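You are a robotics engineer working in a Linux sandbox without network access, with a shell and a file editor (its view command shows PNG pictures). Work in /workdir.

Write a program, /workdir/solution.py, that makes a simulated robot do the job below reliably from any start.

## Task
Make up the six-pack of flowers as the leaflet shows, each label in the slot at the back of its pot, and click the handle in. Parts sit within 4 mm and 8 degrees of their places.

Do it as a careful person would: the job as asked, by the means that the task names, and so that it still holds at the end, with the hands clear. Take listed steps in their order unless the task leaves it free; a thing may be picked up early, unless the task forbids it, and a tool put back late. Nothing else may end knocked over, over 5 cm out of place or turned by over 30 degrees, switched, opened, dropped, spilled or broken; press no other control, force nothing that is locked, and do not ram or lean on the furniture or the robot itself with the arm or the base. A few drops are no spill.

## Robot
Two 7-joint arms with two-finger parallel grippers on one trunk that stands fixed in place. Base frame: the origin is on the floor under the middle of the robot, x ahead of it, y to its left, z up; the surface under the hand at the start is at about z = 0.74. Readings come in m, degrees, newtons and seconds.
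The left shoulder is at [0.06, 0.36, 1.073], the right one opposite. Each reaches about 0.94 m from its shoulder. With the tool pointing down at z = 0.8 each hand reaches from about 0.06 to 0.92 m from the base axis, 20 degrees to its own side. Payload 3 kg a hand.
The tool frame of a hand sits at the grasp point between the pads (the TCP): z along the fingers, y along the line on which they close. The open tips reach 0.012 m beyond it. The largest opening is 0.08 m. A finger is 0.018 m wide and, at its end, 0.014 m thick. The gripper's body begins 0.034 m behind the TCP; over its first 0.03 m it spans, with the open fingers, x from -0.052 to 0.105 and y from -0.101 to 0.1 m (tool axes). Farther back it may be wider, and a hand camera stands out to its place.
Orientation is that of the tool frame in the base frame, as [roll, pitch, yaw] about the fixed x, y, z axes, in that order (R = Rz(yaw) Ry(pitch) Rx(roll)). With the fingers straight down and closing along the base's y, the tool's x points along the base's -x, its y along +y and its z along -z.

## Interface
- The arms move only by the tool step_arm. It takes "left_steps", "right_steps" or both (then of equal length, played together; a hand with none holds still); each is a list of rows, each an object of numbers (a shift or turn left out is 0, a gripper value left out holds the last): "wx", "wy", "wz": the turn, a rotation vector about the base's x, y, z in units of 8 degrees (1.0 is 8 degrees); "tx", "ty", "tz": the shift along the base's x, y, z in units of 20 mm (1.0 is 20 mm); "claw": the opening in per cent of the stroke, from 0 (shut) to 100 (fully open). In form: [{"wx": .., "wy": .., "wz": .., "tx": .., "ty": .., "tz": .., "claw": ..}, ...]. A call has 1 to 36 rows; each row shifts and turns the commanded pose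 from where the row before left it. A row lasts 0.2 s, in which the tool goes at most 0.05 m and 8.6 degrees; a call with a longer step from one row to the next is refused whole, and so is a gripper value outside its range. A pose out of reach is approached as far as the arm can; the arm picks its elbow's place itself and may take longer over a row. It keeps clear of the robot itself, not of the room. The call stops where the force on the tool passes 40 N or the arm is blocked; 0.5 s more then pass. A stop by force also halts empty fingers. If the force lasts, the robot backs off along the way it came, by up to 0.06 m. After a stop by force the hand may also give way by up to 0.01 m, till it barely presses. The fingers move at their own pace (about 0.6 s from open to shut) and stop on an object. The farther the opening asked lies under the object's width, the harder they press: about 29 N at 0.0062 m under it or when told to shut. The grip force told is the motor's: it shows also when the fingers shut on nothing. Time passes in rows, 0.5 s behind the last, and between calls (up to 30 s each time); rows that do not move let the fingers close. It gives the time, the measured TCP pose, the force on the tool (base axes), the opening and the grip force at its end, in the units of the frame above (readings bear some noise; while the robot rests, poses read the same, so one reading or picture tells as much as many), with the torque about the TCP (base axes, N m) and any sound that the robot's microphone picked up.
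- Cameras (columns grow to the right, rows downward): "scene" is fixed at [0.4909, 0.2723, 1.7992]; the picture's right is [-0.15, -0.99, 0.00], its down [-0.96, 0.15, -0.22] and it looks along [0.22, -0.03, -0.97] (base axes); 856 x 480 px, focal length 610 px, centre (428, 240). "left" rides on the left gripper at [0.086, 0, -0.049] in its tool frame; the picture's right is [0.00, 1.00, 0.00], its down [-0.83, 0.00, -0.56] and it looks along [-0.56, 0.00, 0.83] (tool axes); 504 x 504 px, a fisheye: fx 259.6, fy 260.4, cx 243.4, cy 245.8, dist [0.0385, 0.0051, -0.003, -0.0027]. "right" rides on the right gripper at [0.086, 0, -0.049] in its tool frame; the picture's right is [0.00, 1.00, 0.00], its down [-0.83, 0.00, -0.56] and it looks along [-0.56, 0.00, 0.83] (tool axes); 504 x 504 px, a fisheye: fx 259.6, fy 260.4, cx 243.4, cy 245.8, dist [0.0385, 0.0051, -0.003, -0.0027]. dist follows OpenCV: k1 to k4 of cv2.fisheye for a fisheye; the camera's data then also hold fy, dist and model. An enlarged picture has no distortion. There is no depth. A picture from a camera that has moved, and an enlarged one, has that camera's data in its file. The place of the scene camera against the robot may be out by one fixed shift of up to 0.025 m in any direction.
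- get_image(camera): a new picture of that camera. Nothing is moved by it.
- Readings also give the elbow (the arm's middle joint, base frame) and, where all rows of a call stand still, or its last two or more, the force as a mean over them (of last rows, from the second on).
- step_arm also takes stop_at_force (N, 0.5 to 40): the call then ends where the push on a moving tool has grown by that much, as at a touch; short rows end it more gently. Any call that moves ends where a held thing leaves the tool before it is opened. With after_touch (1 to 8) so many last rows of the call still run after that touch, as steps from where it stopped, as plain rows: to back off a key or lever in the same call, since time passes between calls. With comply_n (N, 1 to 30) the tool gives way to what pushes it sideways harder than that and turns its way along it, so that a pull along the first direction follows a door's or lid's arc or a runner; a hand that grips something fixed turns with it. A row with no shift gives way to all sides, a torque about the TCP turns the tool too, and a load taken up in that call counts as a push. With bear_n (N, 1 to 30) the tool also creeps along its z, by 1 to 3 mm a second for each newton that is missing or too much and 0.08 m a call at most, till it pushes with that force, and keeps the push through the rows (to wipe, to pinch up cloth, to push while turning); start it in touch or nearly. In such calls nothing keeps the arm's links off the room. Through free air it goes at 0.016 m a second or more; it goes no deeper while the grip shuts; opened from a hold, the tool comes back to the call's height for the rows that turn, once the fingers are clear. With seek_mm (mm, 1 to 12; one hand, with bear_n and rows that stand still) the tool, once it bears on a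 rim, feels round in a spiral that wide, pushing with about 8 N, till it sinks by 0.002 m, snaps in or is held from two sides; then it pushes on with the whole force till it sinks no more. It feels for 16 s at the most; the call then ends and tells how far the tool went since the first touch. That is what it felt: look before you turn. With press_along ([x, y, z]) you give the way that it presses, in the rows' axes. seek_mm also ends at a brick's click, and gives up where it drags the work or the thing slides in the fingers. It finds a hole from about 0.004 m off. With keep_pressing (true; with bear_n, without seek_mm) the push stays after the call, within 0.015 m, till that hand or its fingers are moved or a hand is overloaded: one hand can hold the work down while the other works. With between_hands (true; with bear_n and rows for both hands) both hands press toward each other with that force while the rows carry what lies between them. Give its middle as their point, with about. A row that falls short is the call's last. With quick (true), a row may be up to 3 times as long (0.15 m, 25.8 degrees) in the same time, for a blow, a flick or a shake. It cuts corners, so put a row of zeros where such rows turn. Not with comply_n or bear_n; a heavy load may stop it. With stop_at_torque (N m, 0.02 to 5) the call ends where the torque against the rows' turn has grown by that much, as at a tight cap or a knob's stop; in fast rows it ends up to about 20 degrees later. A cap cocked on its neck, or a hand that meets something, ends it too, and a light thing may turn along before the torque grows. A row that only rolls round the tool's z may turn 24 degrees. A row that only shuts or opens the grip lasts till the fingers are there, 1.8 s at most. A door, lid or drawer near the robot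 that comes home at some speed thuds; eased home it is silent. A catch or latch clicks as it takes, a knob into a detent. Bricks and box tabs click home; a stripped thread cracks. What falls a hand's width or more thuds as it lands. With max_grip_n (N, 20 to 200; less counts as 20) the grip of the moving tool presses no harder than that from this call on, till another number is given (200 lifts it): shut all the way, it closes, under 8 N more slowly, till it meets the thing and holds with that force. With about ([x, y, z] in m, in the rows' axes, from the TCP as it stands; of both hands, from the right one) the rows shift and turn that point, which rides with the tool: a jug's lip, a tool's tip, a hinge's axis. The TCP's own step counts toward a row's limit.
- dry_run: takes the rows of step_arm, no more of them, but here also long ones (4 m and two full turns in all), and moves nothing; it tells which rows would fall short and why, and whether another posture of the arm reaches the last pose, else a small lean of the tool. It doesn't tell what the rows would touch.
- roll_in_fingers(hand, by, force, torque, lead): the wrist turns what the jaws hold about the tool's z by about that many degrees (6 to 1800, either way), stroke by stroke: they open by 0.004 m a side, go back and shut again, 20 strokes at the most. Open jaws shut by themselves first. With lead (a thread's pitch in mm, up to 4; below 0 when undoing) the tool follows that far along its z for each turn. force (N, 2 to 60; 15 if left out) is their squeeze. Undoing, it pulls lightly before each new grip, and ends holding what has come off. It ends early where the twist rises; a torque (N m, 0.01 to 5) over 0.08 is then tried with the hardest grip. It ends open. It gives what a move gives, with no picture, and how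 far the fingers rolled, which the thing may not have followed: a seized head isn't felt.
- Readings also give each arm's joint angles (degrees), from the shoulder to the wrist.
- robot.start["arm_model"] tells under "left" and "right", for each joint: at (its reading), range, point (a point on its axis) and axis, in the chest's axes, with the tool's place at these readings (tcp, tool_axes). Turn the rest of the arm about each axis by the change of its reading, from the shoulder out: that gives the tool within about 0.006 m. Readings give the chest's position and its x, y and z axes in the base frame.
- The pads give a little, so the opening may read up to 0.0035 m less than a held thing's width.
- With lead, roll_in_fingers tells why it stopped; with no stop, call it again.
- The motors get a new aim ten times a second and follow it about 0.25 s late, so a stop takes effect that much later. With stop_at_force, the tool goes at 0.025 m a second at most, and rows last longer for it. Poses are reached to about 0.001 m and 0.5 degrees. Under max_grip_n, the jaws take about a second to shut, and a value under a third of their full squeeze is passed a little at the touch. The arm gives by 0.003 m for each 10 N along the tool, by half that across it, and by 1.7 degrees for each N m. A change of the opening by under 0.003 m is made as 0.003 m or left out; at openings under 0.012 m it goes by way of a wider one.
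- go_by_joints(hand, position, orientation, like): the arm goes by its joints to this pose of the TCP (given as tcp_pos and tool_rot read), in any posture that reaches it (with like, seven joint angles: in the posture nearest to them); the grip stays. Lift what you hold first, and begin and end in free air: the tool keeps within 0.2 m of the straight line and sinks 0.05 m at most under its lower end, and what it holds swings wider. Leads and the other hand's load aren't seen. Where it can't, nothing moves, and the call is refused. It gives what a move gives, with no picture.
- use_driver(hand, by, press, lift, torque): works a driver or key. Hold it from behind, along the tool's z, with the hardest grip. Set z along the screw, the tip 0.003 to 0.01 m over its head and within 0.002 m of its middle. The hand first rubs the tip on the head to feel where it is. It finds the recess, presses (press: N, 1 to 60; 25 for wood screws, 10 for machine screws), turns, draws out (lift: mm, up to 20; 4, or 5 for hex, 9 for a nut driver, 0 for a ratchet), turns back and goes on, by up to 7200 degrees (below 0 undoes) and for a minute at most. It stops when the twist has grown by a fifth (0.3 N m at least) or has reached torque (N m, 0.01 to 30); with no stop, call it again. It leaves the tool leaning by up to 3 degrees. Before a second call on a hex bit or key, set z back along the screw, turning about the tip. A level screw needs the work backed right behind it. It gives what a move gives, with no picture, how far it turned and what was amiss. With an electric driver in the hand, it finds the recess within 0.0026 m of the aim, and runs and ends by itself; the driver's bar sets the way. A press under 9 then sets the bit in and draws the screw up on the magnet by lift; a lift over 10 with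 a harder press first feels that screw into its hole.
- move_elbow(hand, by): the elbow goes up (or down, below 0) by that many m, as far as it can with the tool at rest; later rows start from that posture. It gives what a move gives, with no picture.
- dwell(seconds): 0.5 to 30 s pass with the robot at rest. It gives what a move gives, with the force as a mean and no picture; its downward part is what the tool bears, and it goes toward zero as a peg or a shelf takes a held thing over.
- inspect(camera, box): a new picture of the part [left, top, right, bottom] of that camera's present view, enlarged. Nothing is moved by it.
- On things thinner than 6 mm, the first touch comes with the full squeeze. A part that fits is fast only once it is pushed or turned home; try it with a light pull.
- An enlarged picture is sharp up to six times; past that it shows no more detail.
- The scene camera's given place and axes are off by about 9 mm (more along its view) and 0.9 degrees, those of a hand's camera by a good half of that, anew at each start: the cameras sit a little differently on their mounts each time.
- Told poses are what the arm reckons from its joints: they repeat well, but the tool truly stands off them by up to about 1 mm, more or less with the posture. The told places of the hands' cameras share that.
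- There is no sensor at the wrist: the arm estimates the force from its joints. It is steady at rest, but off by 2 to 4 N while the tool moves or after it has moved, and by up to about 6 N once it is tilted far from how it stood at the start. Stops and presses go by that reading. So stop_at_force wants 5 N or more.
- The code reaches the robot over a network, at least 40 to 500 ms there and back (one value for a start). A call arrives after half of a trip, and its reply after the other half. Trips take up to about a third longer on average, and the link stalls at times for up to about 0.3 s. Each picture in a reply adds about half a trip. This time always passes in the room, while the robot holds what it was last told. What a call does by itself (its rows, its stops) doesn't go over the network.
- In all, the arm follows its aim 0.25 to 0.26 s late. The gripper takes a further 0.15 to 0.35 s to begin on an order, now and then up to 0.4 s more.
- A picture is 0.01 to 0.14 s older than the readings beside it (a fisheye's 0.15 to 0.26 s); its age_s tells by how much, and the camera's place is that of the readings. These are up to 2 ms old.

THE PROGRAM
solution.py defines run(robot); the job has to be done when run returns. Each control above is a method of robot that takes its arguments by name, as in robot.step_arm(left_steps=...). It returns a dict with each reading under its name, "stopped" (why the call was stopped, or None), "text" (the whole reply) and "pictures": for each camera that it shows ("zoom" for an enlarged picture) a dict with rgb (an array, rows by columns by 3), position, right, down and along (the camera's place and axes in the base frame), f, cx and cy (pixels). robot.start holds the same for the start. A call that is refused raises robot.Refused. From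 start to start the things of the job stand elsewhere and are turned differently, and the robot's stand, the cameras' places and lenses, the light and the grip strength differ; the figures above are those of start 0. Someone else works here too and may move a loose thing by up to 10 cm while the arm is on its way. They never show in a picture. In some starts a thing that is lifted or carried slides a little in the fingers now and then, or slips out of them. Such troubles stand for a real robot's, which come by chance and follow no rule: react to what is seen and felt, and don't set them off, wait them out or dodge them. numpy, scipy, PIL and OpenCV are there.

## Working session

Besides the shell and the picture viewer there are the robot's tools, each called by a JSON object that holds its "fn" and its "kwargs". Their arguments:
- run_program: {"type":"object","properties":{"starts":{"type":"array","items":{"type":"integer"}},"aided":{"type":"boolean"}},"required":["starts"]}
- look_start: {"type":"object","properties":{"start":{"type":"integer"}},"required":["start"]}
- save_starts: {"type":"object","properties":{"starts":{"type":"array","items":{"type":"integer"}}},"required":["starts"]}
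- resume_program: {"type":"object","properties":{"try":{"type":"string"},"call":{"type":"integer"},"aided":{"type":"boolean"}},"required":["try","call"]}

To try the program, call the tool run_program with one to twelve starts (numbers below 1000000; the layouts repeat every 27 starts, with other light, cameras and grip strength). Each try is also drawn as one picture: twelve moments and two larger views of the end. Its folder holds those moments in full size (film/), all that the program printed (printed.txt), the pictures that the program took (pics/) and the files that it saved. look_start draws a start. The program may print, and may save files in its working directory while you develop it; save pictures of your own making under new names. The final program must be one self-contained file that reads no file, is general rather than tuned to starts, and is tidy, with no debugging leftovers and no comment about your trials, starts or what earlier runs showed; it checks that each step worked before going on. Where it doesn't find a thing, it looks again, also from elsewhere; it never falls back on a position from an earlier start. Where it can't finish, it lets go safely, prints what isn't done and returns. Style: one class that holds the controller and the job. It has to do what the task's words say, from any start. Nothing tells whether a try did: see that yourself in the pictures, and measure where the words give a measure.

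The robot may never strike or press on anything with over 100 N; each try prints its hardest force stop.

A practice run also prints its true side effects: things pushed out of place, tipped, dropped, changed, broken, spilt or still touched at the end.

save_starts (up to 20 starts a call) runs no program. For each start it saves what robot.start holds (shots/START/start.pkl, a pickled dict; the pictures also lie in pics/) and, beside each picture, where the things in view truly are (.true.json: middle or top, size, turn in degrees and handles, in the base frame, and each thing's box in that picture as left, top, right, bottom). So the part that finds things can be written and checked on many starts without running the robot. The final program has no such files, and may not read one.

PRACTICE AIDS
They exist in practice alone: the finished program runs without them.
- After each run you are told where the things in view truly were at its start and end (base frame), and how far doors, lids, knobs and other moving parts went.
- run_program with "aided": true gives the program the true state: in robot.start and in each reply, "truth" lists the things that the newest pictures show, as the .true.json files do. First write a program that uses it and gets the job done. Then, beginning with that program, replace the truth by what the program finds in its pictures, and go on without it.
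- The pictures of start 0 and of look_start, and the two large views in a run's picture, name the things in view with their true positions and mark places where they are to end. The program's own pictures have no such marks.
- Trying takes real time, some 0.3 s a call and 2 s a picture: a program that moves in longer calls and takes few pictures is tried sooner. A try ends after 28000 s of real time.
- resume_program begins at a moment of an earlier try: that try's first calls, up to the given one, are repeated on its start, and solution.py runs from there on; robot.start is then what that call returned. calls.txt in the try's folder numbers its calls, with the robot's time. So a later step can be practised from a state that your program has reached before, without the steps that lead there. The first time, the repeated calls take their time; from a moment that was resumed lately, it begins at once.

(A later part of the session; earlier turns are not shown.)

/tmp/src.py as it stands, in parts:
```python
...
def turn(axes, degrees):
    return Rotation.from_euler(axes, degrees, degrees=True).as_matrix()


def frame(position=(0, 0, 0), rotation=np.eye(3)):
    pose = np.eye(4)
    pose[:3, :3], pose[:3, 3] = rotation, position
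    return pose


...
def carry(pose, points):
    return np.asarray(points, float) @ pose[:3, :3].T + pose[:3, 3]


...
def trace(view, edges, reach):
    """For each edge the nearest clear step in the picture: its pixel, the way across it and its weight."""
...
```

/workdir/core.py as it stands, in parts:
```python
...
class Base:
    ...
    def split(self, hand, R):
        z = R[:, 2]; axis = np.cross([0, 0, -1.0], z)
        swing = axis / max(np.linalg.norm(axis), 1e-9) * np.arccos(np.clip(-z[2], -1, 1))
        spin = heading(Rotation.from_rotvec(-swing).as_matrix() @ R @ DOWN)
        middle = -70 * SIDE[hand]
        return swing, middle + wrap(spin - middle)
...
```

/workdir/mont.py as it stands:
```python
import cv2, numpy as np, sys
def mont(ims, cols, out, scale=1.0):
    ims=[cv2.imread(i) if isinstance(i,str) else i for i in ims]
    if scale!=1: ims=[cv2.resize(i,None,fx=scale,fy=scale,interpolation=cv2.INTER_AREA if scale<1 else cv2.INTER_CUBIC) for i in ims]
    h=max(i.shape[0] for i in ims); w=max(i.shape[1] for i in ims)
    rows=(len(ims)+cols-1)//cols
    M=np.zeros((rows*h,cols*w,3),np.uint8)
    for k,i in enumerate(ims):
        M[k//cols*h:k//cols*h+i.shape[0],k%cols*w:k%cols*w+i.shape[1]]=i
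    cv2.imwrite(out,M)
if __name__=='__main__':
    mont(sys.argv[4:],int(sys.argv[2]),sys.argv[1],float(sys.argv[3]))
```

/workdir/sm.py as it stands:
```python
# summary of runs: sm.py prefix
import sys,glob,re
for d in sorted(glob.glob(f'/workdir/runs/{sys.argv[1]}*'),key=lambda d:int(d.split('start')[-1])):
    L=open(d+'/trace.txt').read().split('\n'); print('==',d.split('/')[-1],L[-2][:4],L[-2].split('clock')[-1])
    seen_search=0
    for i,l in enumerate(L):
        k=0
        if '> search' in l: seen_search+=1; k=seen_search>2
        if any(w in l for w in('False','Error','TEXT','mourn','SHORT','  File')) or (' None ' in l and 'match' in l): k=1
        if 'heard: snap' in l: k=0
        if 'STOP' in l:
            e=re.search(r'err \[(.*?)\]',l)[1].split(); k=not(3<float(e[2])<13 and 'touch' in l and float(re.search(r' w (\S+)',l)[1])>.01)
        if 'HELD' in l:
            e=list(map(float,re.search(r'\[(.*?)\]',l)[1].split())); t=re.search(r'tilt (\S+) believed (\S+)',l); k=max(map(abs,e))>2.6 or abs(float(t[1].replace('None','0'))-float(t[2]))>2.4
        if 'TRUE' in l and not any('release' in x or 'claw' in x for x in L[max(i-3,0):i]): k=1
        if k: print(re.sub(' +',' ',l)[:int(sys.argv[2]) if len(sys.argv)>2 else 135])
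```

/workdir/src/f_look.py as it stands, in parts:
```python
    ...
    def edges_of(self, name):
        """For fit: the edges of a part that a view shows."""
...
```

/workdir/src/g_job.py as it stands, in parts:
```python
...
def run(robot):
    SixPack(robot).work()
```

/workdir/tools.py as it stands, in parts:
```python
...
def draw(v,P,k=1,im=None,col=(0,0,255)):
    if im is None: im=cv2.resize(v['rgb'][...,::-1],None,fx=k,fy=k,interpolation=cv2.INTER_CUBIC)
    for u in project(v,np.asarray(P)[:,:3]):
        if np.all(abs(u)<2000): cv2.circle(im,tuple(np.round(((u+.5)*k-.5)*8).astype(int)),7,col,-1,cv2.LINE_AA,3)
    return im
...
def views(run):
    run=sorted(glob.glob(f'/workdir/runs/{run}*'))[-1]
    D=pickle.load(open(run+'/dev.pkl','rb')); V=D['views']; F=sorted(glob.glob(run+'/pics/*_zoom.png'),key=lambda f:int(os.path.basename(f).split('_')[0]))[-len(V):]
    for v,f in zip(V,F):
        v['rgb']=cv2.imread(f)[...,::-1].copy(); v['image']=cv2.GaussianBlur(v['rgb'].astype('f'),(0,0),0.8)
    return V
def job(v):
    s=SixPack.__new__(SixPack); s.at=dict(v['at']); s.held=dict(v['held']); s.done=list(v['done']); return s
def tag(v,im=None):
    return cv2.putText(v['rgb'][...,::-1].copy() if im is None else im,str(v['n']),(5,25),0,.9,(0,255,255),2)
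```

{"fn": "run_program", "kwargs": {"starts": [0,1,2,3,4,5], "aided": true}}

```text
start 0: the program ran to its end; ended at 311 s after 139 calls; force stops 0; side effects: pack pot pink is still touched; picture: runs/018_start0/film.png
truly, at the start (base frame, m): plant carrier middle [0.752, 0.229, 0.758], turned -102.0 degrees; pot deck middle [0.644, 0.507, 0.758], turned -98.0 degrees; red flower middle [0.888, -0.053, 0.768], turned -82.0 degrees; red label middle [0.623, -0.035, 0.78], turned -89.0 degrees; yellow flower middle [0.748, -0.205, 0.768], turned -131.0 degrees; yellow label middle [0.674, -0.089, 0.78], turned -89.0 degrees; purple flower middle [0.734, 0.041, 0.768], turned -96.0 degrees; purple label middle [0.672, 0.021, 0.78], turned -89.0 degrees; white flower middle [0.811, -0.073, 0.768], turned -88.0 degrees; white label middle [0.626, -0.09, 0.78], turned -89.0 degrees; orange flower middle [0.738, -0.099, 0.768], turned -90.0 degrees; orange label middle [0.624, 0.02, 0.78], turned -89.0 degrees; pink flower middle [0.837, 0.029, 0.768], turned -100.0 degrees; pink label middle [0.673, -0.034, 0.78], turned -89.0 degrees; carrier handle middle [0.825, 0.535, 0.819], turned -78.0 degrees; yellow flower leaves middle [0.746, -0.202, 0.822], turned to 0.0 degrees (shut 0.0, open 75.0)
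truly, at the end (base frame, m): plant carrier middle [0.753, 0.23, 0.758], turned -102.0 degrees; pot deck middle [0.752, 0.23, 0.771], turned -102.0 degrees; red flower middle [0.888, -0.053, 0.768], turned -82.0 degrees; red label middle [0.623, -0.035, 0.78], turned -89.0 degrees; yellow flower middle [0.805, -0.219, 0.768], turned -128.0 degrees; yellow label middle [0.674, -0.089, 0.78], turned -89.0 degrees; purple flower middle [0.772, 0.153, 0.773], turned -102.0 degrees; purple label middle [0.672, 0.021, 0.78], turned -89.0 degrees; white flower middle [0.666, -0.291, 0.768], turned -112.0 degrees; white label middle [0.626, -0.09, 0.78], turned -89.0 degrees; orange flower middle [0.574, 0.35, 0.768], turned -90.0 degrees; orange label middle [0.624, 0.02, 0.78], turned -89.0 degrees; pink flower middle [0.694, 0.43, 0.784], turned -89.0 degrees; pink label middle [0.673, -0.034, 0.78], turned -89.0 degrees; carrier handle middle [0.825, 0.535, 0.819], turned -78.0 degrees; pink flower leaves middle [0.69, 0.431, 0.838], turned to 0.0 degrees (shut 0.0, open 75.0)
truly, parts that move: yellow flower leaves turns from 0 (shut) to 75 (open) degrees: 0 at the start, 0 to 0.1 on the way, 0 at the end; purple flower leaves turns from 0 (shut) to 75 (open) degrees: -0 at the start, -0 to -0 on the way, -0 at the end; orange flower leaves turns from 0 (shut) to 75 (open) degrees: -0 at the start, -0 to -0 on the way, -0 at the end; pink flower leaves turns from 0 (shut) to 75 (open) degrees: -0 at the start, -0 to -0 on the way, 0 at the end; red flower leaves turns from 0 (shut) to 75 (open) degrees: 0 at the start, 0 to 0 on the way, 0 at the end; white flower leaves turns from 0 (shut) to 75 (open) degrees: -0 at the start, -0 to -0 on the way, -0 at the end
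the {colour} pot does not go down")
RuntimeError: the pink pot does not go down

start 1: the program ran to its end; ended at 497 s after 150 calls; force stops 0; side effects: none; picture: runs/018_start1/film.png
truly, at the start (base frame, m): plant carrier middle [0.706, 0.217, 0.758], turned -82.0 degrees; pot deck middle [0.708, 0.502, 0.758], turned -102.0 degrees; red flower middle [0.901, -0.079, 0.768], turned -114.0 degrees; red label middle [0.576, -0.051, 0.78], turned -86.0 degrees; yellow flower middle [0.661, -0.204, 0.768], turned -113.0 degrees; yellow label middle [0.631, -0.102, 0.78], turned -86.0 degrees; purple flower middle [0.707, 0.017, 0.768], turned -76.0 degrees; purple label middle [0.623, 0.008, 0.78], turned -86.0 degrees; white flower middle [0.752, -0.173, 0.768], turned -95.0 degrees; white label middle [0.583, -0.105, 0.78], turned -86.0 degrees; orange flower middle [0.751, -0.092, 0.768], turned -90.0 degrees; orange label middle [0.575, 0.005, 0.78], turned -86.0 degrees; pink flower middle [0.886, 0.022, 0.768], turned -121.0 degrees; pink label middle [0.627, -0.047, 0.78], turned -86.0 degrees; carrier handle middle [0.891, 0.516, 0.819], turned -88.0 degrees; yellow flower leaves middle [0.658, -0.202, 0.822], turned to 0.0 degrees (shut 0.0, open 75.0)
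truly, at the end (base frame, m): plant carrier middle [0.706, 0.217, 0.758], turned -82.0 degrees; pot deck middle [0.705, 0.217, 0.771], turned -83.0 degrees; red flower middle [0.901, -0.079, 0.768], turned -114.0 degrees; red label middle [0.576, -0.051, 0.78], turned -86.0 degrees; yellow flower middle [0.742, 0.222, 0.773], turned -83.0 degrees; yellow label middle [0.631, -0.102, 0.78], turned -86.0 degrees; purple flower middle [0.75, 0.15, 0.773], turned -82.0 degrees; purple label middle [0.623, 0.008, 0.78], turned -86.0 degrees; white flower middle [0.752, -0.173, 0.768], turned -95.0 degrees; white label middle [0.583, -0.105, 0.78], turned -86.0 degrees; orange flower middle [0.751, -0.092, 0.768], turned -90.0 degrees; orange label middle [0.575, 0.005, 0.78], turned -86.0 degrees; pink flower middle [0.938, -0.002, 0.768], turned -118.0 degrees; pink label middle [0.627, -0.047, 0.78], turned -86.0 degrees; carrier handle middle [0.891, 0.516, 0.819], turned -88.0 degrees; red flower leaves middle [0.898, -0.077, 0.823], turned to 0.0 degrees (shut 0.0, open 75.0)
truly, parts that move: yellow flower leaves turns from 0 (shut) to 75 (open) degrees: 0 at the start, 0 to 0 on the way, 0 at the end; purple flower leaves turns from 0 (shut) to 75 (open) degrees: -0 at the start, -0 to -0 on the way, -0 at the end; orange flower leaves turns from 0 (shut) to 75 (open) degrees: -0 at the start, -0 to -0 on the way, -0 at the end; pink flower leaves turns from 0 (shut) to 75 (open) degrees: -0 at the start, -0 to -0 on the way, -0 at the end; red flower leaves turns from 0 (shut) to 75 (open) degrees: 0 at the start, 0 to 0 on the way, 0 at the end
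or("the pots could not all be set")
RuntimeError: the pots could not all be set

start 2: the program ran to its end; ended at 791 s after 261 calls; force stops 0; side effects: none; picture: runs/018_start2/film.png
truly, at the start (base frame, m): plant carrier middle [0.746, 0.202, 0.758], turned -88.0 degrees; pot deck middle [0.727, 0.504, 0.758], turned -96.0 degrees; red flower middle [0.859, -0.079, 0.768], turned -92.0 degrees; red label middle [0.611, -0.034, 0.78], turned -86.0 degrees; yellow flower middle [0.735, -0.18, 0.768], turned -106.0 degrees; yellow label middle [0.666, -0.085, 0.78], turned -86.0 degrees; purple flower middle [0.764, 0.005, 0.768], turned -73.0 degrees; purple label middle [0.658, 0.024, 0.78], turned -86.0 degrees; white flower middle [0.826, -0.167, 0.768], turned -114.0 degrees; white label middle [0.618, -0.089, 0.78], turned -86.0 degrees; orange flower middle [0.757, -0.073, 0.768], turned -96.0 degrees; orange label middle [0.61, 0.021, 0.78], turned -86.0 degrees; pink flower middle [0.879, -0.002, 0.768], turned -94.0 degrees; pink label middle [0.662, -0.031, 0.78], turned -86.0 degrees; carrier handle middle [0.877, 0.459, 0.819], turned -88.0 degrees; yellow flower leaves middle [0.733, -0.178, 0.822], turned to 0.0 degrees (shut 0.0, open 75.0)
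truly, at the end (base frame, m): plant carrier middle [0.745, 0.202, 0.758], turned -87.0 degrees; pot deck middle [0.744, 0.201, 0.771], turned -87.0 degrees; red flower middle [0.776, 0.275, 0.773], turned -87.0 degrees; red label middle [0.611, -0.034, 0.78], turned -86.0 degrees; yellow flower middle [0.78, 0.203, 0.773], turned -87.0 degrees; yellow label middle [0.666, -0.085, 0.78], turned -86.0 degrees; purple flower middle [0.783, 0.132, 0.773], turned -87.0 degrees; purple label middle [0.658, 0.024, 0.78], turned -86.0 degrees; white flower middle [0.764, -0.356, 0.768], turned -111.0 degrees; white label middle [0.618, -0.089, 0.78], turned -86.0 degrees; orange flower middle [0.583, 0.243, 0.768], turned -96.0 degrees; orange label middle [0.61, 0.021, 0.78], turned -86.0 degrees; pink flower middle [0.879, -0.002, 0.768], turned -94.0 degrees; pink label middle [0.662, -0.031, 0.78], turned -86.0 degrees; carrier handle middle [0.877, 0.459, 0.819], turned -88.0 degrees; red flower leaves middle [0.772, 0.275, 0.828], turned to 0.0 degrees (shut 0.0, open 75.0)
truly, parts that move: yellow flower leaves turns from 0 (shut) to 75 (open) degrees: 0 at the start, 0 to 0 on the way, 0 at the end; purple flower leaves turns from 0 (shut) to 75 (open) degrees: -0 at the start, -0 to -0 on the way, -0 at the end; orange flower leaves turns from 0 (shut) to 75 (open) degrees: -0 at the start, -0 to -0 on the way, -0 at the end; white flower leaves turns from 0 (shut) to 75 (open) degrees: -0 at the start, -0 to -0 on the way, -0 at the end; red flower leaves turns from 0 (shut) to 75 (open) degrees: 0 at the start, 0 to 0 on the way, 0 at the end; pink flower leaves turns from 0 (shut) to 75 (open) degrees: -0 at the start, -0 to -0 on the way, -0 at the end
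or("the pots could not all be set")
RuntimeError: the pots could not all be set

start 3: the program ran to its end; ended at 621 s after 363 calls; force stops 0; side effects: pack handle is still touched; picture: runs/018_start3/film.png
truly, at the start (base frame, m): plant carrier middle [0.788, 0.207, 0.758], turned -89.0 degrees; pot deck middle [0.646, 0.51, 0.758], turned -83.0 degrees; red flower middle [0.824, -0.059, 0.768], turned -98.0 degrees; red label middle [0.623, -0.052, 0.78], turned -81.0 degrees; yellow flower middle [0.696, -0.209, 0.768], turned -114.0 degrees; yellow label middle [0.681, -0.099, 0.78], turned -81.0 degrees; purple flower middle [0.745, 0.025, 0.768], turned -89.0 degrees; purple label middle [0.665, 0.01, 0.78], turned -81.0 degrees; white flower middle [0.839, -0.184, 0.768], turned -102.0 degrees; white label middle [0.634, -0.106, 0.78], turned -81.0 degrees; orange flower middle [0.747, -0.065, 0.768], turned -100.0 degrees; orange label middle [0.617, 0.002, 0.78], turned -81.0 degrees; pink flower middle [0.846, 0.021, 0.768], turned -114.0 degrees; pink label middle [0.673, -0.045, 0.78], turned -81.0 degrees; carrier handle middle [0.855, 0.504, 0.819], turned -65.0 degrees; yellow flower leaves middle [0.693, -0.206, 0.822], turned to 0.0 degrees (shut 0.0, open 75.0)
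truly, at the end (base frame, m): plant carrier middle [0.788, 0.206, 0.758], turned -89.0 degrees; pot deck middle [0.788, 0.206, 0.771], turned -89.0 degrees; red flower middle [0.823, 0.278, 0.773], turned -89.0 degrees; red label middle [0.841, 0.278, 0.809], turned -89.0 degrees; yellow flower middle [0.824, 0.206, 0.773], turned -89.0 degrees; yellow label middle [0.841, 0.207, 0.809], turned -89.0 degrees; purple flower middle [0.825, 0.134, 0.773], turned -90.0 degrees; purple label middle [0.843, 0.134, 0.809], turned -90.0 degrees; white flower middle [0.751, 0.278, 0.773], turned -89.0 degrees; white label middle [0.767, 0.28, 0.809], turned -90.0 degrees; orange flower middle [0.753, 0.205, 0.773], turned -89.0 degrees; orange label middle [0.77, 0.205, 0.809], turned -89.0 degrees; pink flower middle [0.753, 0.133, 0.773], turned -90.0 degrees; pink label middle [0.77, 0.132, 0.809], turned -88.0 degrees; carrier handle middle [0.788, 0.204, 0.946], turned -89.0 degrees; yellow flower leaves middle [0.821, 0.208, 0.827], turned to 0.0 degrees (shut 0.0, open 75.0)
truly, parts that move: yellow flower leaves turns from 0 (shut) to 75 (open) degrees: 0 at the start, 0 to 0 on the way, 0 at the end; purple flower leaves turns from 0 (shut) to 75 (open) degrees: -0 at the start, -0 to -0 on the way, -0 at the end; orange flower leaves turns from 0 (shut) to 75 (open) degrees: -0 at the start, -0 to -0 on the way, -0 at the end; pink flower leaves turns from 0 (shut) to 75 (open) degrees: -0 at the start, -0 to 1.9 on the way, -0 at the end; red flower leaves turns from 0 (shut) to 75 (open) degrees: 0 at the start, 0 to 0 on the way, 0 at the end; white flower leaves turns from 0 (shut) to 75 (open) degrees: -0 at the start, -0 to -0 on the way, -0 at the end
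ot be put in its place")
RuntimeError: the handle could not be put in its place

start 4: the program ran to its end; ended at 184 s after 64 calls; force stops 0; side effects: none; picture: runs/018_start4/film.png
truly, at the start (base frame, m): plant carrier middle [0.791, 0.197, 0.758], turned -94.0 degrees; pot deck middle [0.628, 0.484, 0.758], turned -87.0 degrees; red flower middle [0.834, -0.065, 0.768], turned -76.0 degrees; red label middle [0.594, -0.011, 0.78], turned -90.0 degrees; yellow flower middle [0.746, -0.191, 0.768], turned -102.0 degrees; yellow label middle [0.644, -0.066, 0.78], turned -90.0 degrees; purple flower middle [0.737, 0.008, 0.768], turned -92.0 degrees; purple label middle [0.644, 0.044, 0.78], turned -90.0 degrees; white flower middle [0.873, -0.139, 0.768], turned -89.0 degrees; white label middle [0.596, -0.066, 0.78], turned -90.0 degrees; orange flower middle [0.742, -0.087, 0.768], turned -86.0 degrees; orange label middle [0.596, 0.044, 0.78], turned -90.0 degrees; pink flower middle [0.843, 0.014, 0.768], turned -83.0 degrees; pink label middle [0.644, -0.011, 0.78], turned -90.0 degrees; carrier handle middle [0.829, 0.498, 0.819], turned -79.0 degrees; yellow flower leaves middle [0.743, -0.189, 0.822], turned to 0.0 degrees (shut 0.0, open 75.0)
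truly, at the end (base frame, m): plant carrier middle [0.792, 0.196, 0.758], turned -94.0 degrees; pot deck middle [0.788, 0.152, 0.767], turned -94.0 degrees; red flower middle [0.834, -0.065, 0.768], turned -76.0 degrees; red label middle [0.594, -0.011, 0.78], turned -90.0 degrees; yellow flower middle [0.746, -0.191, 0.768], turned -102.0 degrees; yellow label middle [0.644, -0.066, 0.78], turned -90.0 degrees; purple flower middle [0.737, 0.008, 0.768], turned -92.0 degrees; purple label middle [0.644, 0.044, 0.78], turned -90.0 degrees; white flower middle [0.873, -0.139, 0.768], turned -89.0 degrees; white label middle [0.596, -0.066, 0.78], turned -90.0 degrees; orange flower middle [0.742, -0.087, 0.768], turned -86.0 degrees; orange label middle [0.596, 0.044, 0.78], turned -90.0 degrees; pink flower middle [0.843, 0.014, 0.768], turned -83.0 degrees; pink label middle [0.644, -0.011, 0.78], turned -90.0 degrees; carrier handle middle [0.829, 0.498, 0.819], turned -79.0 degrees; deck rest middle [0.628, 0.484, 0.748], turned -87.0 degrees
truly, parts that move: yellow flower leaves turns from 0 (shut) to 75 (open) degrees: 0 at the start, 0 to 0 on the way, 0 at the end; purple flower leaves turns from 0 (shut) to 75 (open) degrees: -0 at the start, -0 to -0 on the way, -0 at the end; pink flower leaves turns from 0 (shut) to 75 (open) degrees: -0 at the start, -0 to -0 on the way, -0 at the end; orange flower leaves turns from 0 (shut) to 75 (open) degrees: -0 at the start, -0 to -0 on the way, -0 at the end; red flower leaves turns from 0 (shut) to 75 (open) degrees: 0 at the start, 0 to 0 on the way, 0 at the end
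se RuntimeError("not found: " + ", ".join(names))
RuntimeError: not found: deck

start 5: the program ran to its end; ended at 293 s after 130 calls; force stops 0; side effects: pack pot white is still touched; picture: runs/018_start5/film.png
truly, at the start (base frame, m): plant carrier middle [0.758, 0.188, 0.758], turned -90.0 degrees; pot deck middle [0.687, 0.534, 0.758], turned -114.0 degrees; red flower middle [0.898, -0.043, 0.768], turned -66.0 degrees; red label middle [0.582, 0.008, 0.78], turned -89.0 degrees; yellow flower middle [0.747, -0.192, 0.768], turned -112.0 degrees; yellow label middle [0.633, -0.046, 0.78], turned -89.0 degrees; purple flower middle [0.713, 0.012, 0.768], turned -76.0 degrees; purple label middle [0.632, 0.064, 0.78], turned -89.0 degrees; white flower middle [0.849, -0.208, 0.768], turned -100.0 degrees; white label middle [0.585, -0.047, 0.78], turned -89.0 degrees; orange flower middle [0.753, -0.103, 0.768], turned -116.0 degrees; orange label middle [0.584, 0.063, 0.78], turned -89.0 degrees; pink flower middle [0.906, 0.148, 0.768], turned -126.0 degrees; pink label middle [0.632, 0.009, 0.78], turned -89.0 degrees; carrier handle middle [0.9, 0.498, 0.819], turned -95.0 degrees; yellow flower leaves middle [0.744, -0.189, 0.822], turned to 0.0 degrees (shut 0.0, open 75.0)
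truly, at the end (base frame, m): plant carrier middle [0.757, 0.188, 0.758], turned -90.0 degrees; pot deck middle [0.756, 0.188, 0.771], turned -90.0 degrees; red flower middle [0.792, 0.26, 0.773], turned -90.0 degrees; red label middle [0.582, 0.008, 0.78], turned -89.0 degrees; yellow flower middle [0.747, -0.192, 0.768], turned -112.0 degrees; yellow label middle [0.633, -0.046, 0.78], turned -89.0 degrees; purple flower middle [0.765, -0.021, 0.768], turned -76.0 degrees; purple label middle [0.632, 0.064, 0.78], turned -89.0 degrees; white flower middle [0.729, 0.027, 0.892], turned -98.0 degrees; white label middle [0.585, -0.047, 0.78], turned -89.0 degrees; orange flower middle [0.753, -0.103, 0.768], turned -116.0 degrees; orange label middle [0.584, 0.063, 0.78], turned -89.0 degrees; pink flower middle [0.792, 0.386, 0.768], turned -90.0 degrees; pink label middle [0.632, 0.009, 0.78], turned -89.0 degrees; carrier handle middle [0.9, 0.498, 0.819], turned -95.0 degrees; white flower leaves middle [0.724, 0.027, 0.946], turned to -0.0 degrees (shut 0.0, open 75.0)
truly, parts that move: yellow flower leaves turns from 0 (shut) to 75 (open) degrees: 0 at the start, 0 to 0 on the way, 0 at the end; pink flower leaves turns from 0 (shut) to 75 (open) degrees: -0 at the start, -0 to -0 on the way, -0 at the end; purple flower leaves turns from 0 (shut) to 75 (open) degrees: -0 at the start, -0 to -0 on the way, -0 at the end; orange flower leaves turns from 0 (shut) to 75 (open) degrees: -0 at the start, -0 to -0 on the way, -0 at the end; red flower leaves turns from 0 (shut) to 75 (open) degrees: 0 at the start, 0 to 0 on the way, 0 at the end; white flower leaves turns from 0 (shut) to 75 (open) degrees: -0 at the start, -0 to -0 on the way, -0 at the end
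he {colour} pot does not go down")
RuntimeError: the white pot does not go down
```

```bash
cd /workdir; python3 sm.py 018
```

```text
== 018_start0 139   311.3
 34 move left STOP [756.0 231.0 783.2|179.9 -0.2 78.4] err [ 3.5 0.8 17.1] F [-1.4 -0.6 -0.5] w 0.0245 1 (left hand): touch; the comman
 34 < lay_deck False
 40 move left STOP [751.6 230.8 779.0|-179.9 -0.2 77.9] err [-0.4 -0. 13.1] F [-0.2 -1.1 1.9] w 0.0243 1 (left hand): touch; the comman
 43 < lay_deck False
 54 move left STOP [752.7 228.8 778.0|179.4 -0.2 78.3] err [-0.2 0.3 13.4] F [-0.4 -0.2 -0.1] w 0.0243 1 (left hand): touch; the comman
 86 TRUE yellow flower [0.794, -0.217, 0.768] -39 tilt 0 was [0.748, -0.205, 0.768]
 88 TRUE yellow flower [0.805, -0.219, 0.768] -38 tilt 0 was [0.794, -0.217, 0.768]
 88 match v30 yellow None 0.06
 88 < take_pot False
 88 > search (yellow red pink orange white)
 91 > search (yellow red pink orange white)
127 move left STOP [674.2 429.0 809.9|-179.5 -26.7 -0.3] err [-1.1 -0.6 21.7] F [-0.1 -1. 1.3] w 0.0517 2 (left hand): touch; the comma
131 move left STOP [675.7 429.2 810.0|-179.8 -24.9 -0.6] err [ 0.7 -0.4 21.1] F [-1.5 -0.2 0.1] w 0.0517 2 (left hand): touch; the comm
135 move left STOP [674.9 429.7 809.9|-179.8 -24.9 -0.7] err [-0.2 -0. 20.9] F [-2.8 0.1 0.7] w 0.0517 2 (left hand): touch; the comman
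137 HELD pink true-believed(tool) [ 1.6 -1.6 -2.8] tilt 1 believed 0.3 w 0.0517
139 move left STOP [674.5 429.8 809.7|179.8 -25.0 0.1] err [-0.6 0.2 20.9] F [-0.3 -1.4 0.7] w 0.0517 2 (left hand): touch; the command
 File "solution.py", line 1228, in run
 File "solution.py", line 1150, in work
 File "solution.py", line 999, in set_pots
 File "solution.py", line 1188, in g
 File "solution.py", line 981, in put_pot
 raise RuntimeError(f"the {colour} pot does not go down")
RuntimeError: the pink pot does not go down
== 018_start1 150   496.6
 34 move left STOP [705.7 215.2 784.2|180.0 -0.3 97.9] err [-0.8 -1.1 17.5] F [-0.2 2.2 3.9] w 0.0244 1 (left hand): touch; the command
 34 < lay_deck False
 40 move left STOP [706.3 215.3 780.6|179.6 0.1 97.6] err [ 0.1 -0.6 14.2] F [0.5 0.8 2.3] w 0.0244 1 (left hand): touch; the commanded
 40 < lay_deck False
 46 move left STOP [705.4 217.2 783.8|179.6 -2.3 96.6] err [-0.3 1.2 17.6] F [1.9 1.1 1.2] w 0.0244 1 (left hand): touch; the commanded
 46 < lay_deck False
 52 move left STOP [706.5 214.3 780.2|179.6 -1.9 98.1] err [ 0.1 -0.7 14.2] F [ 1.1 -0.2 0.6] w 0.0244 1 (left hand): touch; the comman
 52 < lay_deck False
 93 TRUE pink flower [0.938, -0.002, 0.768] -28 tilt 0 was [0.886, 0.022, 0.768]
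 93 match v33 pink None 0.03
 93 < take_pot False
 93 > search (red pink orange white)
 96 > search (red pink orange white)
 98 > search (red pink orange white)
100 > search (red pink orange white)
102 > search (red pink orange white)
104 > search (red pink orange white)
106 > search (red pink orange white)
108 > search (red pink orange white)
110 > search (red pink orange white)
112 > search (red pink orange white)
114 > search (red pink orange white)
116 > search (red pink orange white)
118 > search (red pink orange white)
120 > search (red pink orange white)
122 > search (red pink orange white)
124 > search (red pink orange white)
126 > search (red pink orange white)
128 > search (red pink orange white)
130 > search (red pink orange white)
132 > search (red pink orange white)
134 > search (red pink orange white)
136 > search (red pink orange white)
138 > search (red pink orange white)
140 > search (red pink orange white)
142 > search (red pink orange white)
144 > search (red pink orange white)
146 > search (red pink orange white)
148 > search (red pink orange white)
 File "solution.py", line 1228, in run
 File "solution.py", line 1150, in work
 File "solution.py", line 1005, in set_pots
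 raise RuntimeError("the pots could not all be set")
RuntimeError: the pots could not all be set
== 018_start2 261   790.5
 34 < lay_deck False
 36 HELD deck true-believed(tool) [-1. 0.4 -0.1] tilt 8 believed 0.3 w 0.0244
 36 match v13 deck None 0.30
 40 move left STOP [747.1 209.5 779.4|179.8 7.6 92.0] err [ 0.7 3.1 13.6] F [ 1.1 -2.2 1.2] w 0.0244 1 (left hand): touch; the commande
 40 < lay_deck False
 46 move left STOP [747.0 206.1 779.0|179.7 9.4 92.5] err [ 0.5 -0.1 13.4] F [ 0.5 -1.8 1.9] w 0.0244 1 (left hand): touch; the command
132 match v44 red None 0.17
132 < put_pot False
132 > search (red pink orange white)
146 match v49 red None 0.23
146 < take_pot False
146 > search (red pink orange white)
158 > search (red pink orange white)
164 > search (red pink orange white)
168 > search (red pink orange white)
172 > search (red pink orange white)
176 > search (red pink orange white)
180 > search (red pink orange white)
184 > search (red pink orange white)
188 > search (red pink orange white)
192 > search (red pink orange white)
196 > search (red pink orange white)
200 > search (red pink orange white)
204 > search (red pink orange white)
208 > search (red pink orange white)
212 > search (red pink orange white)
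216 > search (red pink orange white)
220 > search (red pink orange white)
224 > search (red pink orange white)
228 > search (red pink orange white)
232 > search (red pink orange white)
235 move left SHORT [802.7 300.8 990.8|179.8 0.3 89.6] err [-3.8 -3.2 1.5] F [0.3 1.8 0.4] w 0.0697 
237 > search (red pink orange white)
241 > search (red pink orange white)
247 match v98 white None 0.10
247 < take_pot False
247 > search (red pink orange white)
257 > search (red pink orange white)
 File "solution.py", line 1228, in run
 File "solution.py", line 1150, in work
 File "solution.py", line 1005, in set_pots
 raise RuntimeError("the pots could not all be set")
RuntimeError: the pots could not all be set
== 018_start3 363   621.3
 34 move left STOP [786.3 204.4 781.5|179.6 0.2 90.9] err [-2.2 -1.5 17.1] F [ 0.8 0.5 -0.3] w 0.0241 1 (left hand): touch; the command
 34 < lay_deck False
 40 move left STOP [788.3 205.1 780.3|179.8 0.1 90.3] err [ 0.1 -0.8 15.8] F [-0.4 2.1 -0.3] w 0.0241 1 (left hand): touch; the command
 40 < lay_deck False
 44 match v16 deck None 0.55
 44 match v16 deck None 0.55
 44 < lay_deck False
 46 match v17 deck None 0.54
 46 match v17 deck None 0.54
 46 < lay_deck False
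 96 < put_pot False
 96 > search (purple red pink orange white)
118 HELD purple true-believed(tool) [ 1.5 0.8 -5.8] tilt 0 believed 0.1 w 0.0521
119 HELD purple true-believed(tool) [ 2.9 0.3 -5.1] tilt 0 believed 0.4 w 0.0521
121 move left STOP [809.1 133.8 797.7|180.0 -30.1 0.0] err [-0.7 -1. 2.4] F [1.1 0.5 1.9] w 0.0521 2 (left hand): touch; the commanded 
179 match v63 pink None 0.26
179 < put_pot False
179 > search (pink white)
185 match v65 pink None 0.16
185 < take_pot False
185 > search (pink white)
204 match v71 pink slot None 0.10
204 match v71 pink slot None 0.06
204 match v71 pink slot None 0.09
204 match v71 pink slot None 0.16
210 HELD pink true-believed(tool) [ 3.4 0.1 -4.2] tilt 0 believed 0.4 w 0.0521
211 HELD pink true-believed(tool) [ 4.7 -0.6 -5.1] tilt 0 believed 0.5 w 0.0521
213 move left STOP [737.4 134.4 799.8|179.9 -28.3 0.3] err [-1. 0.5 1.9] F [0.9 0.6 3.8] w 0.0521 2 (left hand): touch; the commanded p
296 match v98 pink label None 0.23
337 match v109 handle None 0.19
339 < fit_handle False
342 match v112 handle None 0.40
343 move left SHORT [790.2 200.0 1008.7|155.6 0.3 90.8] err [ 0.5 -3.7 -3.4] F [-0.2 0.3 1.1] w 0.0174 
345 < fit_handle False
348 match v115 handle None 0.39
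350 < fit_handle False
355 HELD handle true-believed(tool) [-2.7 0.3 -2.4] tilt 0 believed 0.2 w 0.0174
356 HELD handle true-believed(tool) [-2.7 0.3 -2.4] tilt 0 believed 0.2 w 0.0174
356 match v120 handle None 0.44
358 HELD handle true-believed(tool) [-2.7 -0.4 -2. ] tilt 0 believed 0.2 w 0.0174
358 < fit_handle False
361 match v123 handle None 0.44
363 < fit_handle False
 File "solution.py", line 1228, in run
 File "solution.py", line 1154, in work
 File "solution.py", line 843, in persist
 raise RuntimeError(f"the {name} could not be put in its place")
RuntimeError: the handle could not be put in its place
== 018_start4  64   183.8
 32 match v12 carrier None 0.42
 32 > search (carrier)
 34 < lay_deck False
 35 move left SHORT [794.4 22.5 882.5|179.6 -0.2 80.9] err [-78.8 35.6 13.3] F [-0.8 0. -0.9] w 0.024 
 36 move left SHORT [794.7 22.7 882.8|179.6 -0.1 81.4] err [-78.5 35.8 13.6] F [-1.2 0.2 0.1] w 0.024 
 37 match v14 carrier None 0.04
 37 > search (carrier)
 39 < lay_deck False
 48 match v18 deck None 0.53
 48 < lay_deck False
 50 match v19 deck None 0.41
 50 > search (deck)
 52 match v20 deck None 0.51
 54 match v21 deck None 0.43
 56 match v22 deck None 0.50
 58 match v23 deck None 0.50
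 61 match v24 deck None 0.27
 64 match v25 deck None 0.33
 File "solution.py", line 1228, in run
 File "solution.py", line 1149, in work
 File "solution.py", line 841, in persist
 File "solution.py", line 1188, in g
 File "solution.py", line 919, in lay_deck
 File "solution.py", line 915, in take_deck
 File "solution.py", line 1188, in g
 File "solution.py", line 825, in search
 raise RuntimeError("not found: " + ", ".join(names))
RuntimeError: not found: deck
== 018_start5 130   293.1
 34 move left STOP [755.7 188.7 782.5|180.0 -0.5 89.8] err [-2.4 1.1 17. ] F [0.4 0.3 0.3] w 0.024 1 (left hand): touch; the commanded 
 34 < lay_deck False
 60 TRUE purple flower [0.765, -0.021, 0.768] 14 tilt 0 was [0.713, 0.012, 0.768]
 60 match v21 purple None 0.15
 60 < take_pot False
 60 > search (purple yellow red pink orange white)
111 move right SHORT [712.0 25.3 920.7|179.8 -19.5 -6.9] err [ 121.6 -244. 65.3] F [ 0.1 -1.5 0.7] w 0.0516 
112 move right SHORT [711.0 25.1 920.1|179.8 -19.4 -6.8] err [ 120.6 -244.2 64.7] F [ 0.2 -1.6 0.6] w 0.0516 
114 move right SHORT [710.2 26.2 920.2|179.8 -19.4 -6.8] err [ 120.5 -242.9 90.4] F [ 0.5 -2.3 0.6] w 0.0516 
115 move right SHORT [710.2 26.2 920.1|179.8 -19.5 -6.8] err [ 120.5 -242.9 133.3] F [ 0.5 -2.1 0.6] w 0.0516 
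116 move right SHORT [710.2 26.2 920.2|179.8 -19.5 -6.8] err [ 120.5 -242.9 65.4] F [ 0.5 -2.3 0.6] w 0.0516 
117 move right SHORT [709.3 26.4 919.7|-179.6 -19.4 -7.5] err [ 119.6 -242.7 64.9] F [ 0.9 -1.9 0.4] w 0.0516 
119 move right SHORT [709.5 27.6 919.5|-179.6 -19.4 -7.5] err [ 119.6 -241.6 89.6] F [ 0.6 -2.4 0.4] w 0.0516 
120 move right SHORT [708.3 27.5 918.4|-179.6 -19.4 -7.5] err [ 118.4 -241.7 131.5] F [ 1.3 -2. 0.9] w 0.0516 
121 move right SHORT [708.4 27.5 920.5|-179.6 -19.4 -7.5] err [ 118.5 -241.7 65.6] F [ 0.8 -2.7 0.5] w 0.0516 
122 move right SHORT [708.3 27.5 920.4|-179.6 -19.4 -7.5] err [ 118.4 -241.7 65.5] F [ 0.7 -2.8 0.6] w 0.0516 
124 move right SHORT [707.5 28.7 919.9|-179.7 -19.4 -7.5] err [ 117.8 -240.3 89.7] F [ 0.6 -3. 0.7] w 0.0516 
125 move right SHORT [707.6 28.7 918.7|-179.6 -19.4 -7.5] err [ 117.9 -240.3 131.5] F [ 0.1 -2.8 1. ] w 0.0516 
126 move right SHORT [707.2 28.7 920.4|-179.6 -19.7 -7.9] err [ 117.5 -240.3 65.2] F [ 0.9 -2.4 1.4] w 0.0516 
127 move right SHORT [707.1 28.9 920.7|-179.6 -19.7 -7.9] err [ 117.4 -240.1 65.5] F [ 0.7 -2.6 1.4] w 0.0516 
129 move right SHORT [706.5 28.8 919.8|-179.6 -19.7 -7.9] err [ 116.7 -240.5 89.8] F [ 0.1 -2.1 1.2] w 0.0516 
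130 move right SHORT [706.3 30.2 919.5|-179.6 -19.7 -7.8] err [ 116.5 -239.1 132.5] F [-0.3 -2.5 1.7] w 0.0516 
 File "solution.py", line 1228, in run
 File "solution.py", line 1150, in work
 File "solution.py", line 999, in set_pots
 File "solution.py", line 1188, in g
 File "solution.py", line 981, in put_pot
 raise RuntimeError(f"the {colour} pot does not go down")
RuntimeError: the white pot does not go down
```

```bash
cd /workdir && for s in 0 1 2 4; do echo == $s; sed -n '/> lay_deck/,/plan_pots/p' runs/018_start$s/trace.txt | grep -v "claw\|lay_deck" | sed 's/  */ /g' | cut -c1-112 | head -11; done; sed -i 's/run=sorted(glob.glob(f.\/workdir\/runs\/{run}\*.))\[-1\]/run=rundir(run)/' tools.py; cat >> tools.py <<'E'
def rundir(run):
    if ':' in run: a,b=run.split(':'); return f'/workdir/runs/{a}_start{b}'
    return sorted(glob.glob(f'/workdir/runs/{run}*'))[-1]
E
cat > t12.py <<'E'
from tools import *
# usage: "run:start:v,v run:start:v" cols scale [truth name] : overlay match poses from the trace
import re
ims=[]
for spec in sys.argv[1].split():
  r,idx=spec.rsplit(':',1); V=views(r); tr=open(rundir(r)+'/trace.txt').read()
  for i in map(int,idx.split(',')):
    v=V[i]; im=draw(v,np.zeros((0,3))); s=job(v)
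    for m in re.finditer(r'match v%d ([a-z ]+) \[(\S+) (\S+) (\S+)\|(\S+) (\S+) (\S+)\]'%i,tr):
        q=list(map(float,m.groups()[1:])); P=frame(np.array(q[:3])/1000,turn('xyz',q[3:]))
        im=draw(v,carry(P,s.edges_of(m[1])(v,P)[:,:3]),1,im,(0,0,255) if m[1]=='carrier' else (255,255,0))
    ims.append(tag(v,im))
    if len(sys.argv)>4:
        for t in v.get('truth') or []:
            if any(k in t['name'] for k in sys.argv[4].split(',')) and 'leaves' not in t['name']: print(r,i,t['name'],t['centre'],t.get('yaw',0)+90,t.get('tilt'))
mont(ims,int(sys.argv[2]),'v/a.png',float(sys.argv[3]))
E
python3 t12.py "018:0:12 018:1:12 018:2:13 018:4:11,12 018:3:16" 3 0.85 "pot deck,plant carr"
```

```text
== 0
 25 match v10 deck [644.8 506.9 756.1|0.1 -0.2 -8.2] 1.00
 30 HELD deck true-believed(tool) [-0.6 0.6 0. ] tilt 0 believed 0.2 w 0.0245
 30 match v11 deck [754.5 228.3 860.1|-0.1 -0.1 -11.7] 0.94
 30 match v11 carrier [752.0 229.1 740.0|0.0 0.0 -11.8] 1.00
 32 HELD deck true-believed(tool) [0.3 0.3 0.1] tilt 0 believed 0.2 w 0.0245
 32 match v12 deck [754.5 229.9 799.9|-0.0 -0.1 -11.7] 0.97
 32 match v12 carrier [752.0 228.7 740.0|-0.0 -0.0 -11.8] 0.89
 34 move left STOP [756.0 231.0 783.2|179.9 -0.2 78.4] err [ 3.5 0.8 17.1] F [-1.4 -0.6 -0.5] w 0.0245 1 (left h
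 36 HELD deck true-believed(tool) [0. 0.8 0.4] tilt 0 believed 0.1 w 0.0245
 36 match v13 deck [751.6 227.7 859.8|0.0 -0.0 -11.7] 0.96
 36 match v13 carrier [752.4 227.8 740.1|0.0 -0.0 -11.8] 0.99
== 1
 25 match v10 deck [708.0 502.9 756.9|-0.1 -0.2 -12.5] 1.00
 30 HELD deck true-believed(tool) [-0.3 0.3 0.9] tilt 0 believed 0.4 w 0.0244
 30 match v11 deck [705.1 217.4 860.3|-0.4 0.1 8.0] 0.87
 30 match v11 carrier [706.5 217.3 740.1|0.0 -0.0 7.9] 0.99
 32 HELD deck true-believed(tool) [-0.5 -0.1 0.7] tilt 0 believed 0.2 w 0.0244
 32 match v12 deck [705.2 216.3 801.1|0.1 0.1 7.9] 0.97
 32 match v12 carrier [707.0 217.4 740.4|0.0 -0.0 8.0] 1.00
 34 move left STOP [705.7 215.2 784.2|180.0 -0.3 97.9] err [-0.8 -1.1 17.5] F [-0.2 2.2 3.9] w 0.0244 1 (left ha
 36 HELD deck true-believed(tool) [-0.5 -0.7 -0. ] tilt 0 believed 0.1 w 0.0244
 36 match v13 deck [706.1 217.3 859.1|-0.1 0.0 7.8] 0.90
 36 match v13 carrier [706.5 217.3 740.1|0.0 -0.0 8.0] 1.00
== 2
 25 match v10 deck [727.4 504.0 756.8|-0.1 -0.0 -6.1] 0.99
 30 HELD deck true-believed(tool) [ 0.2 -0.7 0.6] tilt 0 believed 0.2 w 0.0245
 30 match v11 deck [747.0 205.5 859.6|0.1 -0.2 2.1] 0.64
 30 match v11 carrier [745.8 203.5 739.9|-0.0 0.0 2.3] 0.90
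 32 HELD deck true-believed(tool) [-1.5 0.3 0.3] tilt 1 believed 0.2 w 0.0245
 32 match v12 deck [747.7 206.2 800.8|0.1 -0.3 2.1] 0.84
 32 match v12 carrier [746.7 203.6 740.0|-0.0 0.0 2.3] 0.99
 36 HELD deck true-believed(tool) [-1. 0.4 -0.1] tilt 8 believed 0.3 w 0.0244
 36 match v13 deck None 0.30
 36 match v13 deck [747.5 206.7 859.8|8.0 0.1 2.0] 0.88
 36 match v13 carrier [746.7 202.3 740.0|0.0 -0.0 2.3] 0.91
== 4
 25 match v10 deck [629.2 485.0 758.0|0.1 -0.2 3.6] 1.00
 30 HELD deck true-believed(tool) [-0.2 -0.2 1.6] tilt 0 believed 0.2 w 0.024
 30 match v11 deck [792.3 196.5 861.1|-0.2 0.1 -4.1] 0.83
 30 match v11 carrier [791.3 197.5 740.1|0.0 -0.0 -3.7] 1.00
 32 HELD deck true-believed(tool) [-1.3 -0.1 0.3] tilt 0 believed 0.2 w 0.024
 32 match v12 deck [792.1 197.3 802.6|-0.2 0.1 -3.6] 0.93
 32 match v12 carrier None 0.42
 32 > search (carrier)
 34 HELD deck true-believed(tool) [-1. -0.2 0.1] tilt 30 believed 29.7 w 0.024
 34 match v13 carrier [873.4 -12.1 740.0|-0.0 0.0 -9.0] 0.59
 34 < search v13
018:0 12 plant carrier [0.752, 0.229, 0.758] -12.0 0
018:0 12 pot deck [0.755, 0.23, 0.802] -12.0 0
018:1 12 plant carrier [0.706, 0.217, 0.758] 8.0 0
018:1 12 pot deck [0.705, 0.216, 0.802] 8.0 0
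018:2 13 plant carrier [0.747, 0.202, 0.758] 2.0 0
018:2 13 pot deck [0.748, 0.206, 0.862] 2.0 8
018:4 11 plant carrier [0.791, 0.197, 0.758] -4.0 0
018:4 11 pot deck [0.792, 0.196, 0.863] -4.0 0
018:4 12 plant carrier [0.791, 0.197, 0.758] -4.0 0
018:4 12 pot deck [0.792, 0.196, 0.804] -4.0 0
018:3 16 plant carrier [0.787, 0.206, 0.758] 1.0 0
018:3 16 pot deck [0.788, 0.207, 0.803] 1.0 2
```

View /workdir/v/a.png

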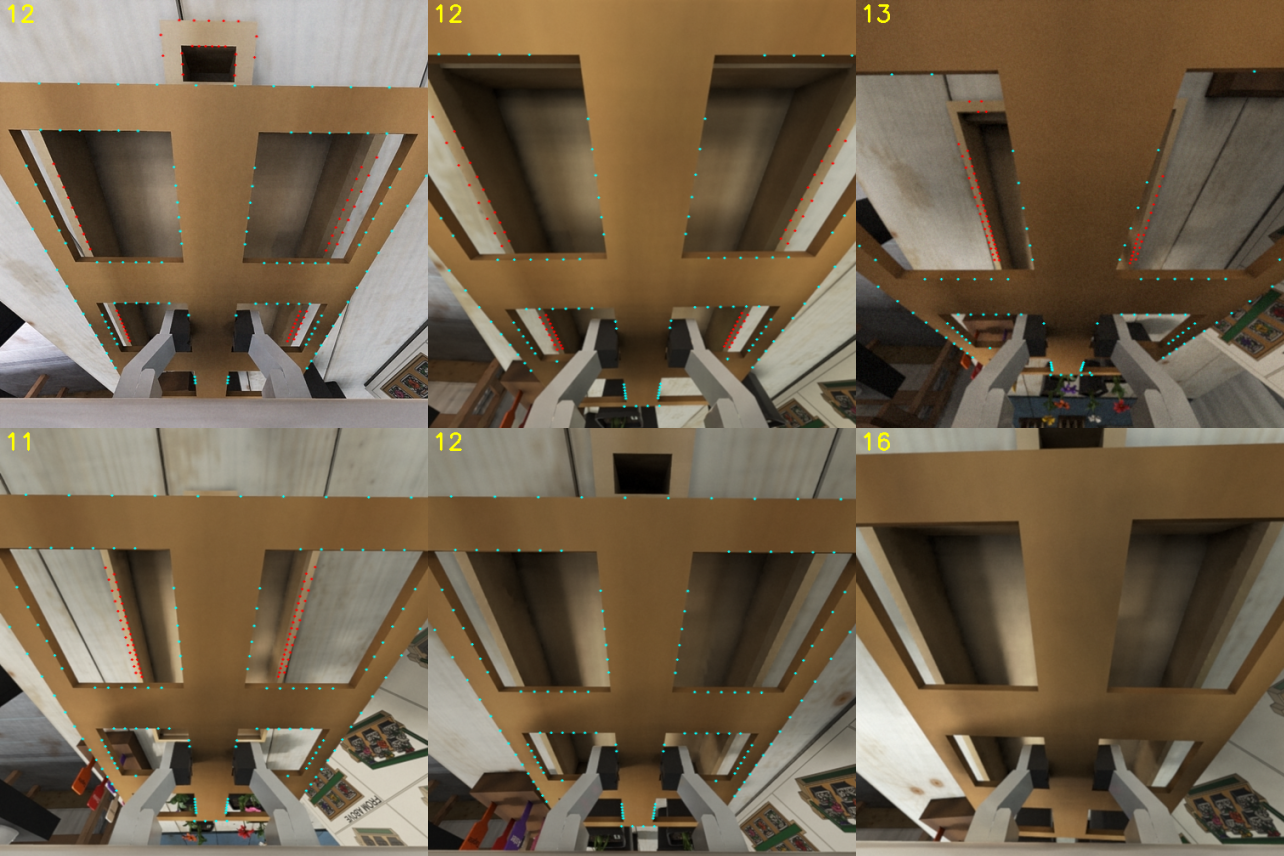

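```bash
cd /workdir && sed -n '/^1[0-3][0-9] /p' runs/018_start3/trace.txt | sed -n '/put_pot purple/,/< put_pot/p' | sed 's/  */ /g' | cut -c1-120;  sed -n '/^ 9[0-9] /p' runs/018_start3/trace.txt | sed 's/  */ /g' | cut -c1-120 | head -8; grep -A12 "> fit_handle" runs/018_start3/trace.txt | sed 's/  */ /g' | cut -c1-120| head -12; python3 t12.py "018:2:44,49,98 018:3:63,65,71,98,109" 4 0.62 "xx"
```

```text
116 > put_pot purple left None
118 HELD purple true-believed(tool) [ 1.5 0.8 -5.8] tilt 0 believed 0.1 w 0.0521
118 match v42 purple [822.8 133.3 804.2|0.1 0.4 -0.0] 0.54
119 HELD purple true-believed(tool) [ 2.9 0.3 -5.1] tilt 0 believed 0.4 w 0.0521
119 match v43 carrier [787.9 205.6 740.0|0.0 -0.0 0.5] 0.86
121 move left STOP [809.1 133.8 797.7|180.0 -30.1 0.0] err [-0.7 -1. 2.4] F [1.1 0.5 1.9] w 0.0521 2 (left hand): touch;
122 claw left 0.058 -> 0.058
124 TRUE purple flower [0.824, 0.134, 0.773] 0 tilt 0 was [0.823, 0.133, 0.838]
124 match v44 purple [825.3 134.4 745.0|-0.0 0.0 -0.3] 0.41
124 < put_pot True
 90 HELD purple true-believed(tool) [-1.1 -0.2 0.2] tilt 0 believed 0.1 w 0.0515
 90 match v32 purple [824.9 133.3 805.4|0.0 0.3 0.8] 0.51
 91 HELD purple true-believed(tool) [-2.4 -0.7 0.4] tilt 0 believed 0.3 w 0.0515
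 91 match v33 carrier [788.3 205.9 740.0|0.0 -0.0 0.6] 0.94
 93 move left STOP [801.7 133.7 803.3|-179.9 -24.7 0.3] err [ 0.2 -0.5 8.8] F [-0.7 2. 1. ] w 0.0515 2 (left hand): touc
 94 claw left 0.058 -> 0.0574
 96 TRUE purple flower [0.823, 0.134, 0.773] 1 tilt 0 was [0.823, 0.134, 0.832]
 96 match v34 purple [821.7 131.7 745.0|-0.0 0.0 0.9] 0.31
328 > fit_handle
330 match v108 handle [854.9 505.2 745.0|0.0 0.0 24.6] 0.61
333 claw left 0 -> 0.0174
336 HELD handle true-believed(tool) [-0.9 0.7 -1.1] tilt 0 believed 0.7 w 0.0174
337 HELD handle true-believed(tool) [ 0.1 0.7 -1.1] tilt 0 believed 0.7 w 0.0174
337 match v109 handle None 0.19
339 HELD handle true-believed(tool) [-0.9 1. -1.1] tilt 0 believed 0.7 w 0.0174
339 match v111 carrier [789.1 206.7 740.0|-0.0 0.0 0.6] 0.94
339 < fit_handle False
339 > fit_handle
341 HELD handle true-believed(tool) [-0.2 1.3 -0.6] tilt 0 believed 0.6 w 0.0174
342 HELD handle true-believed(tool) [-1.2 1.2 -0.6] tilt 0 believed 0.6 w 0.0174
```

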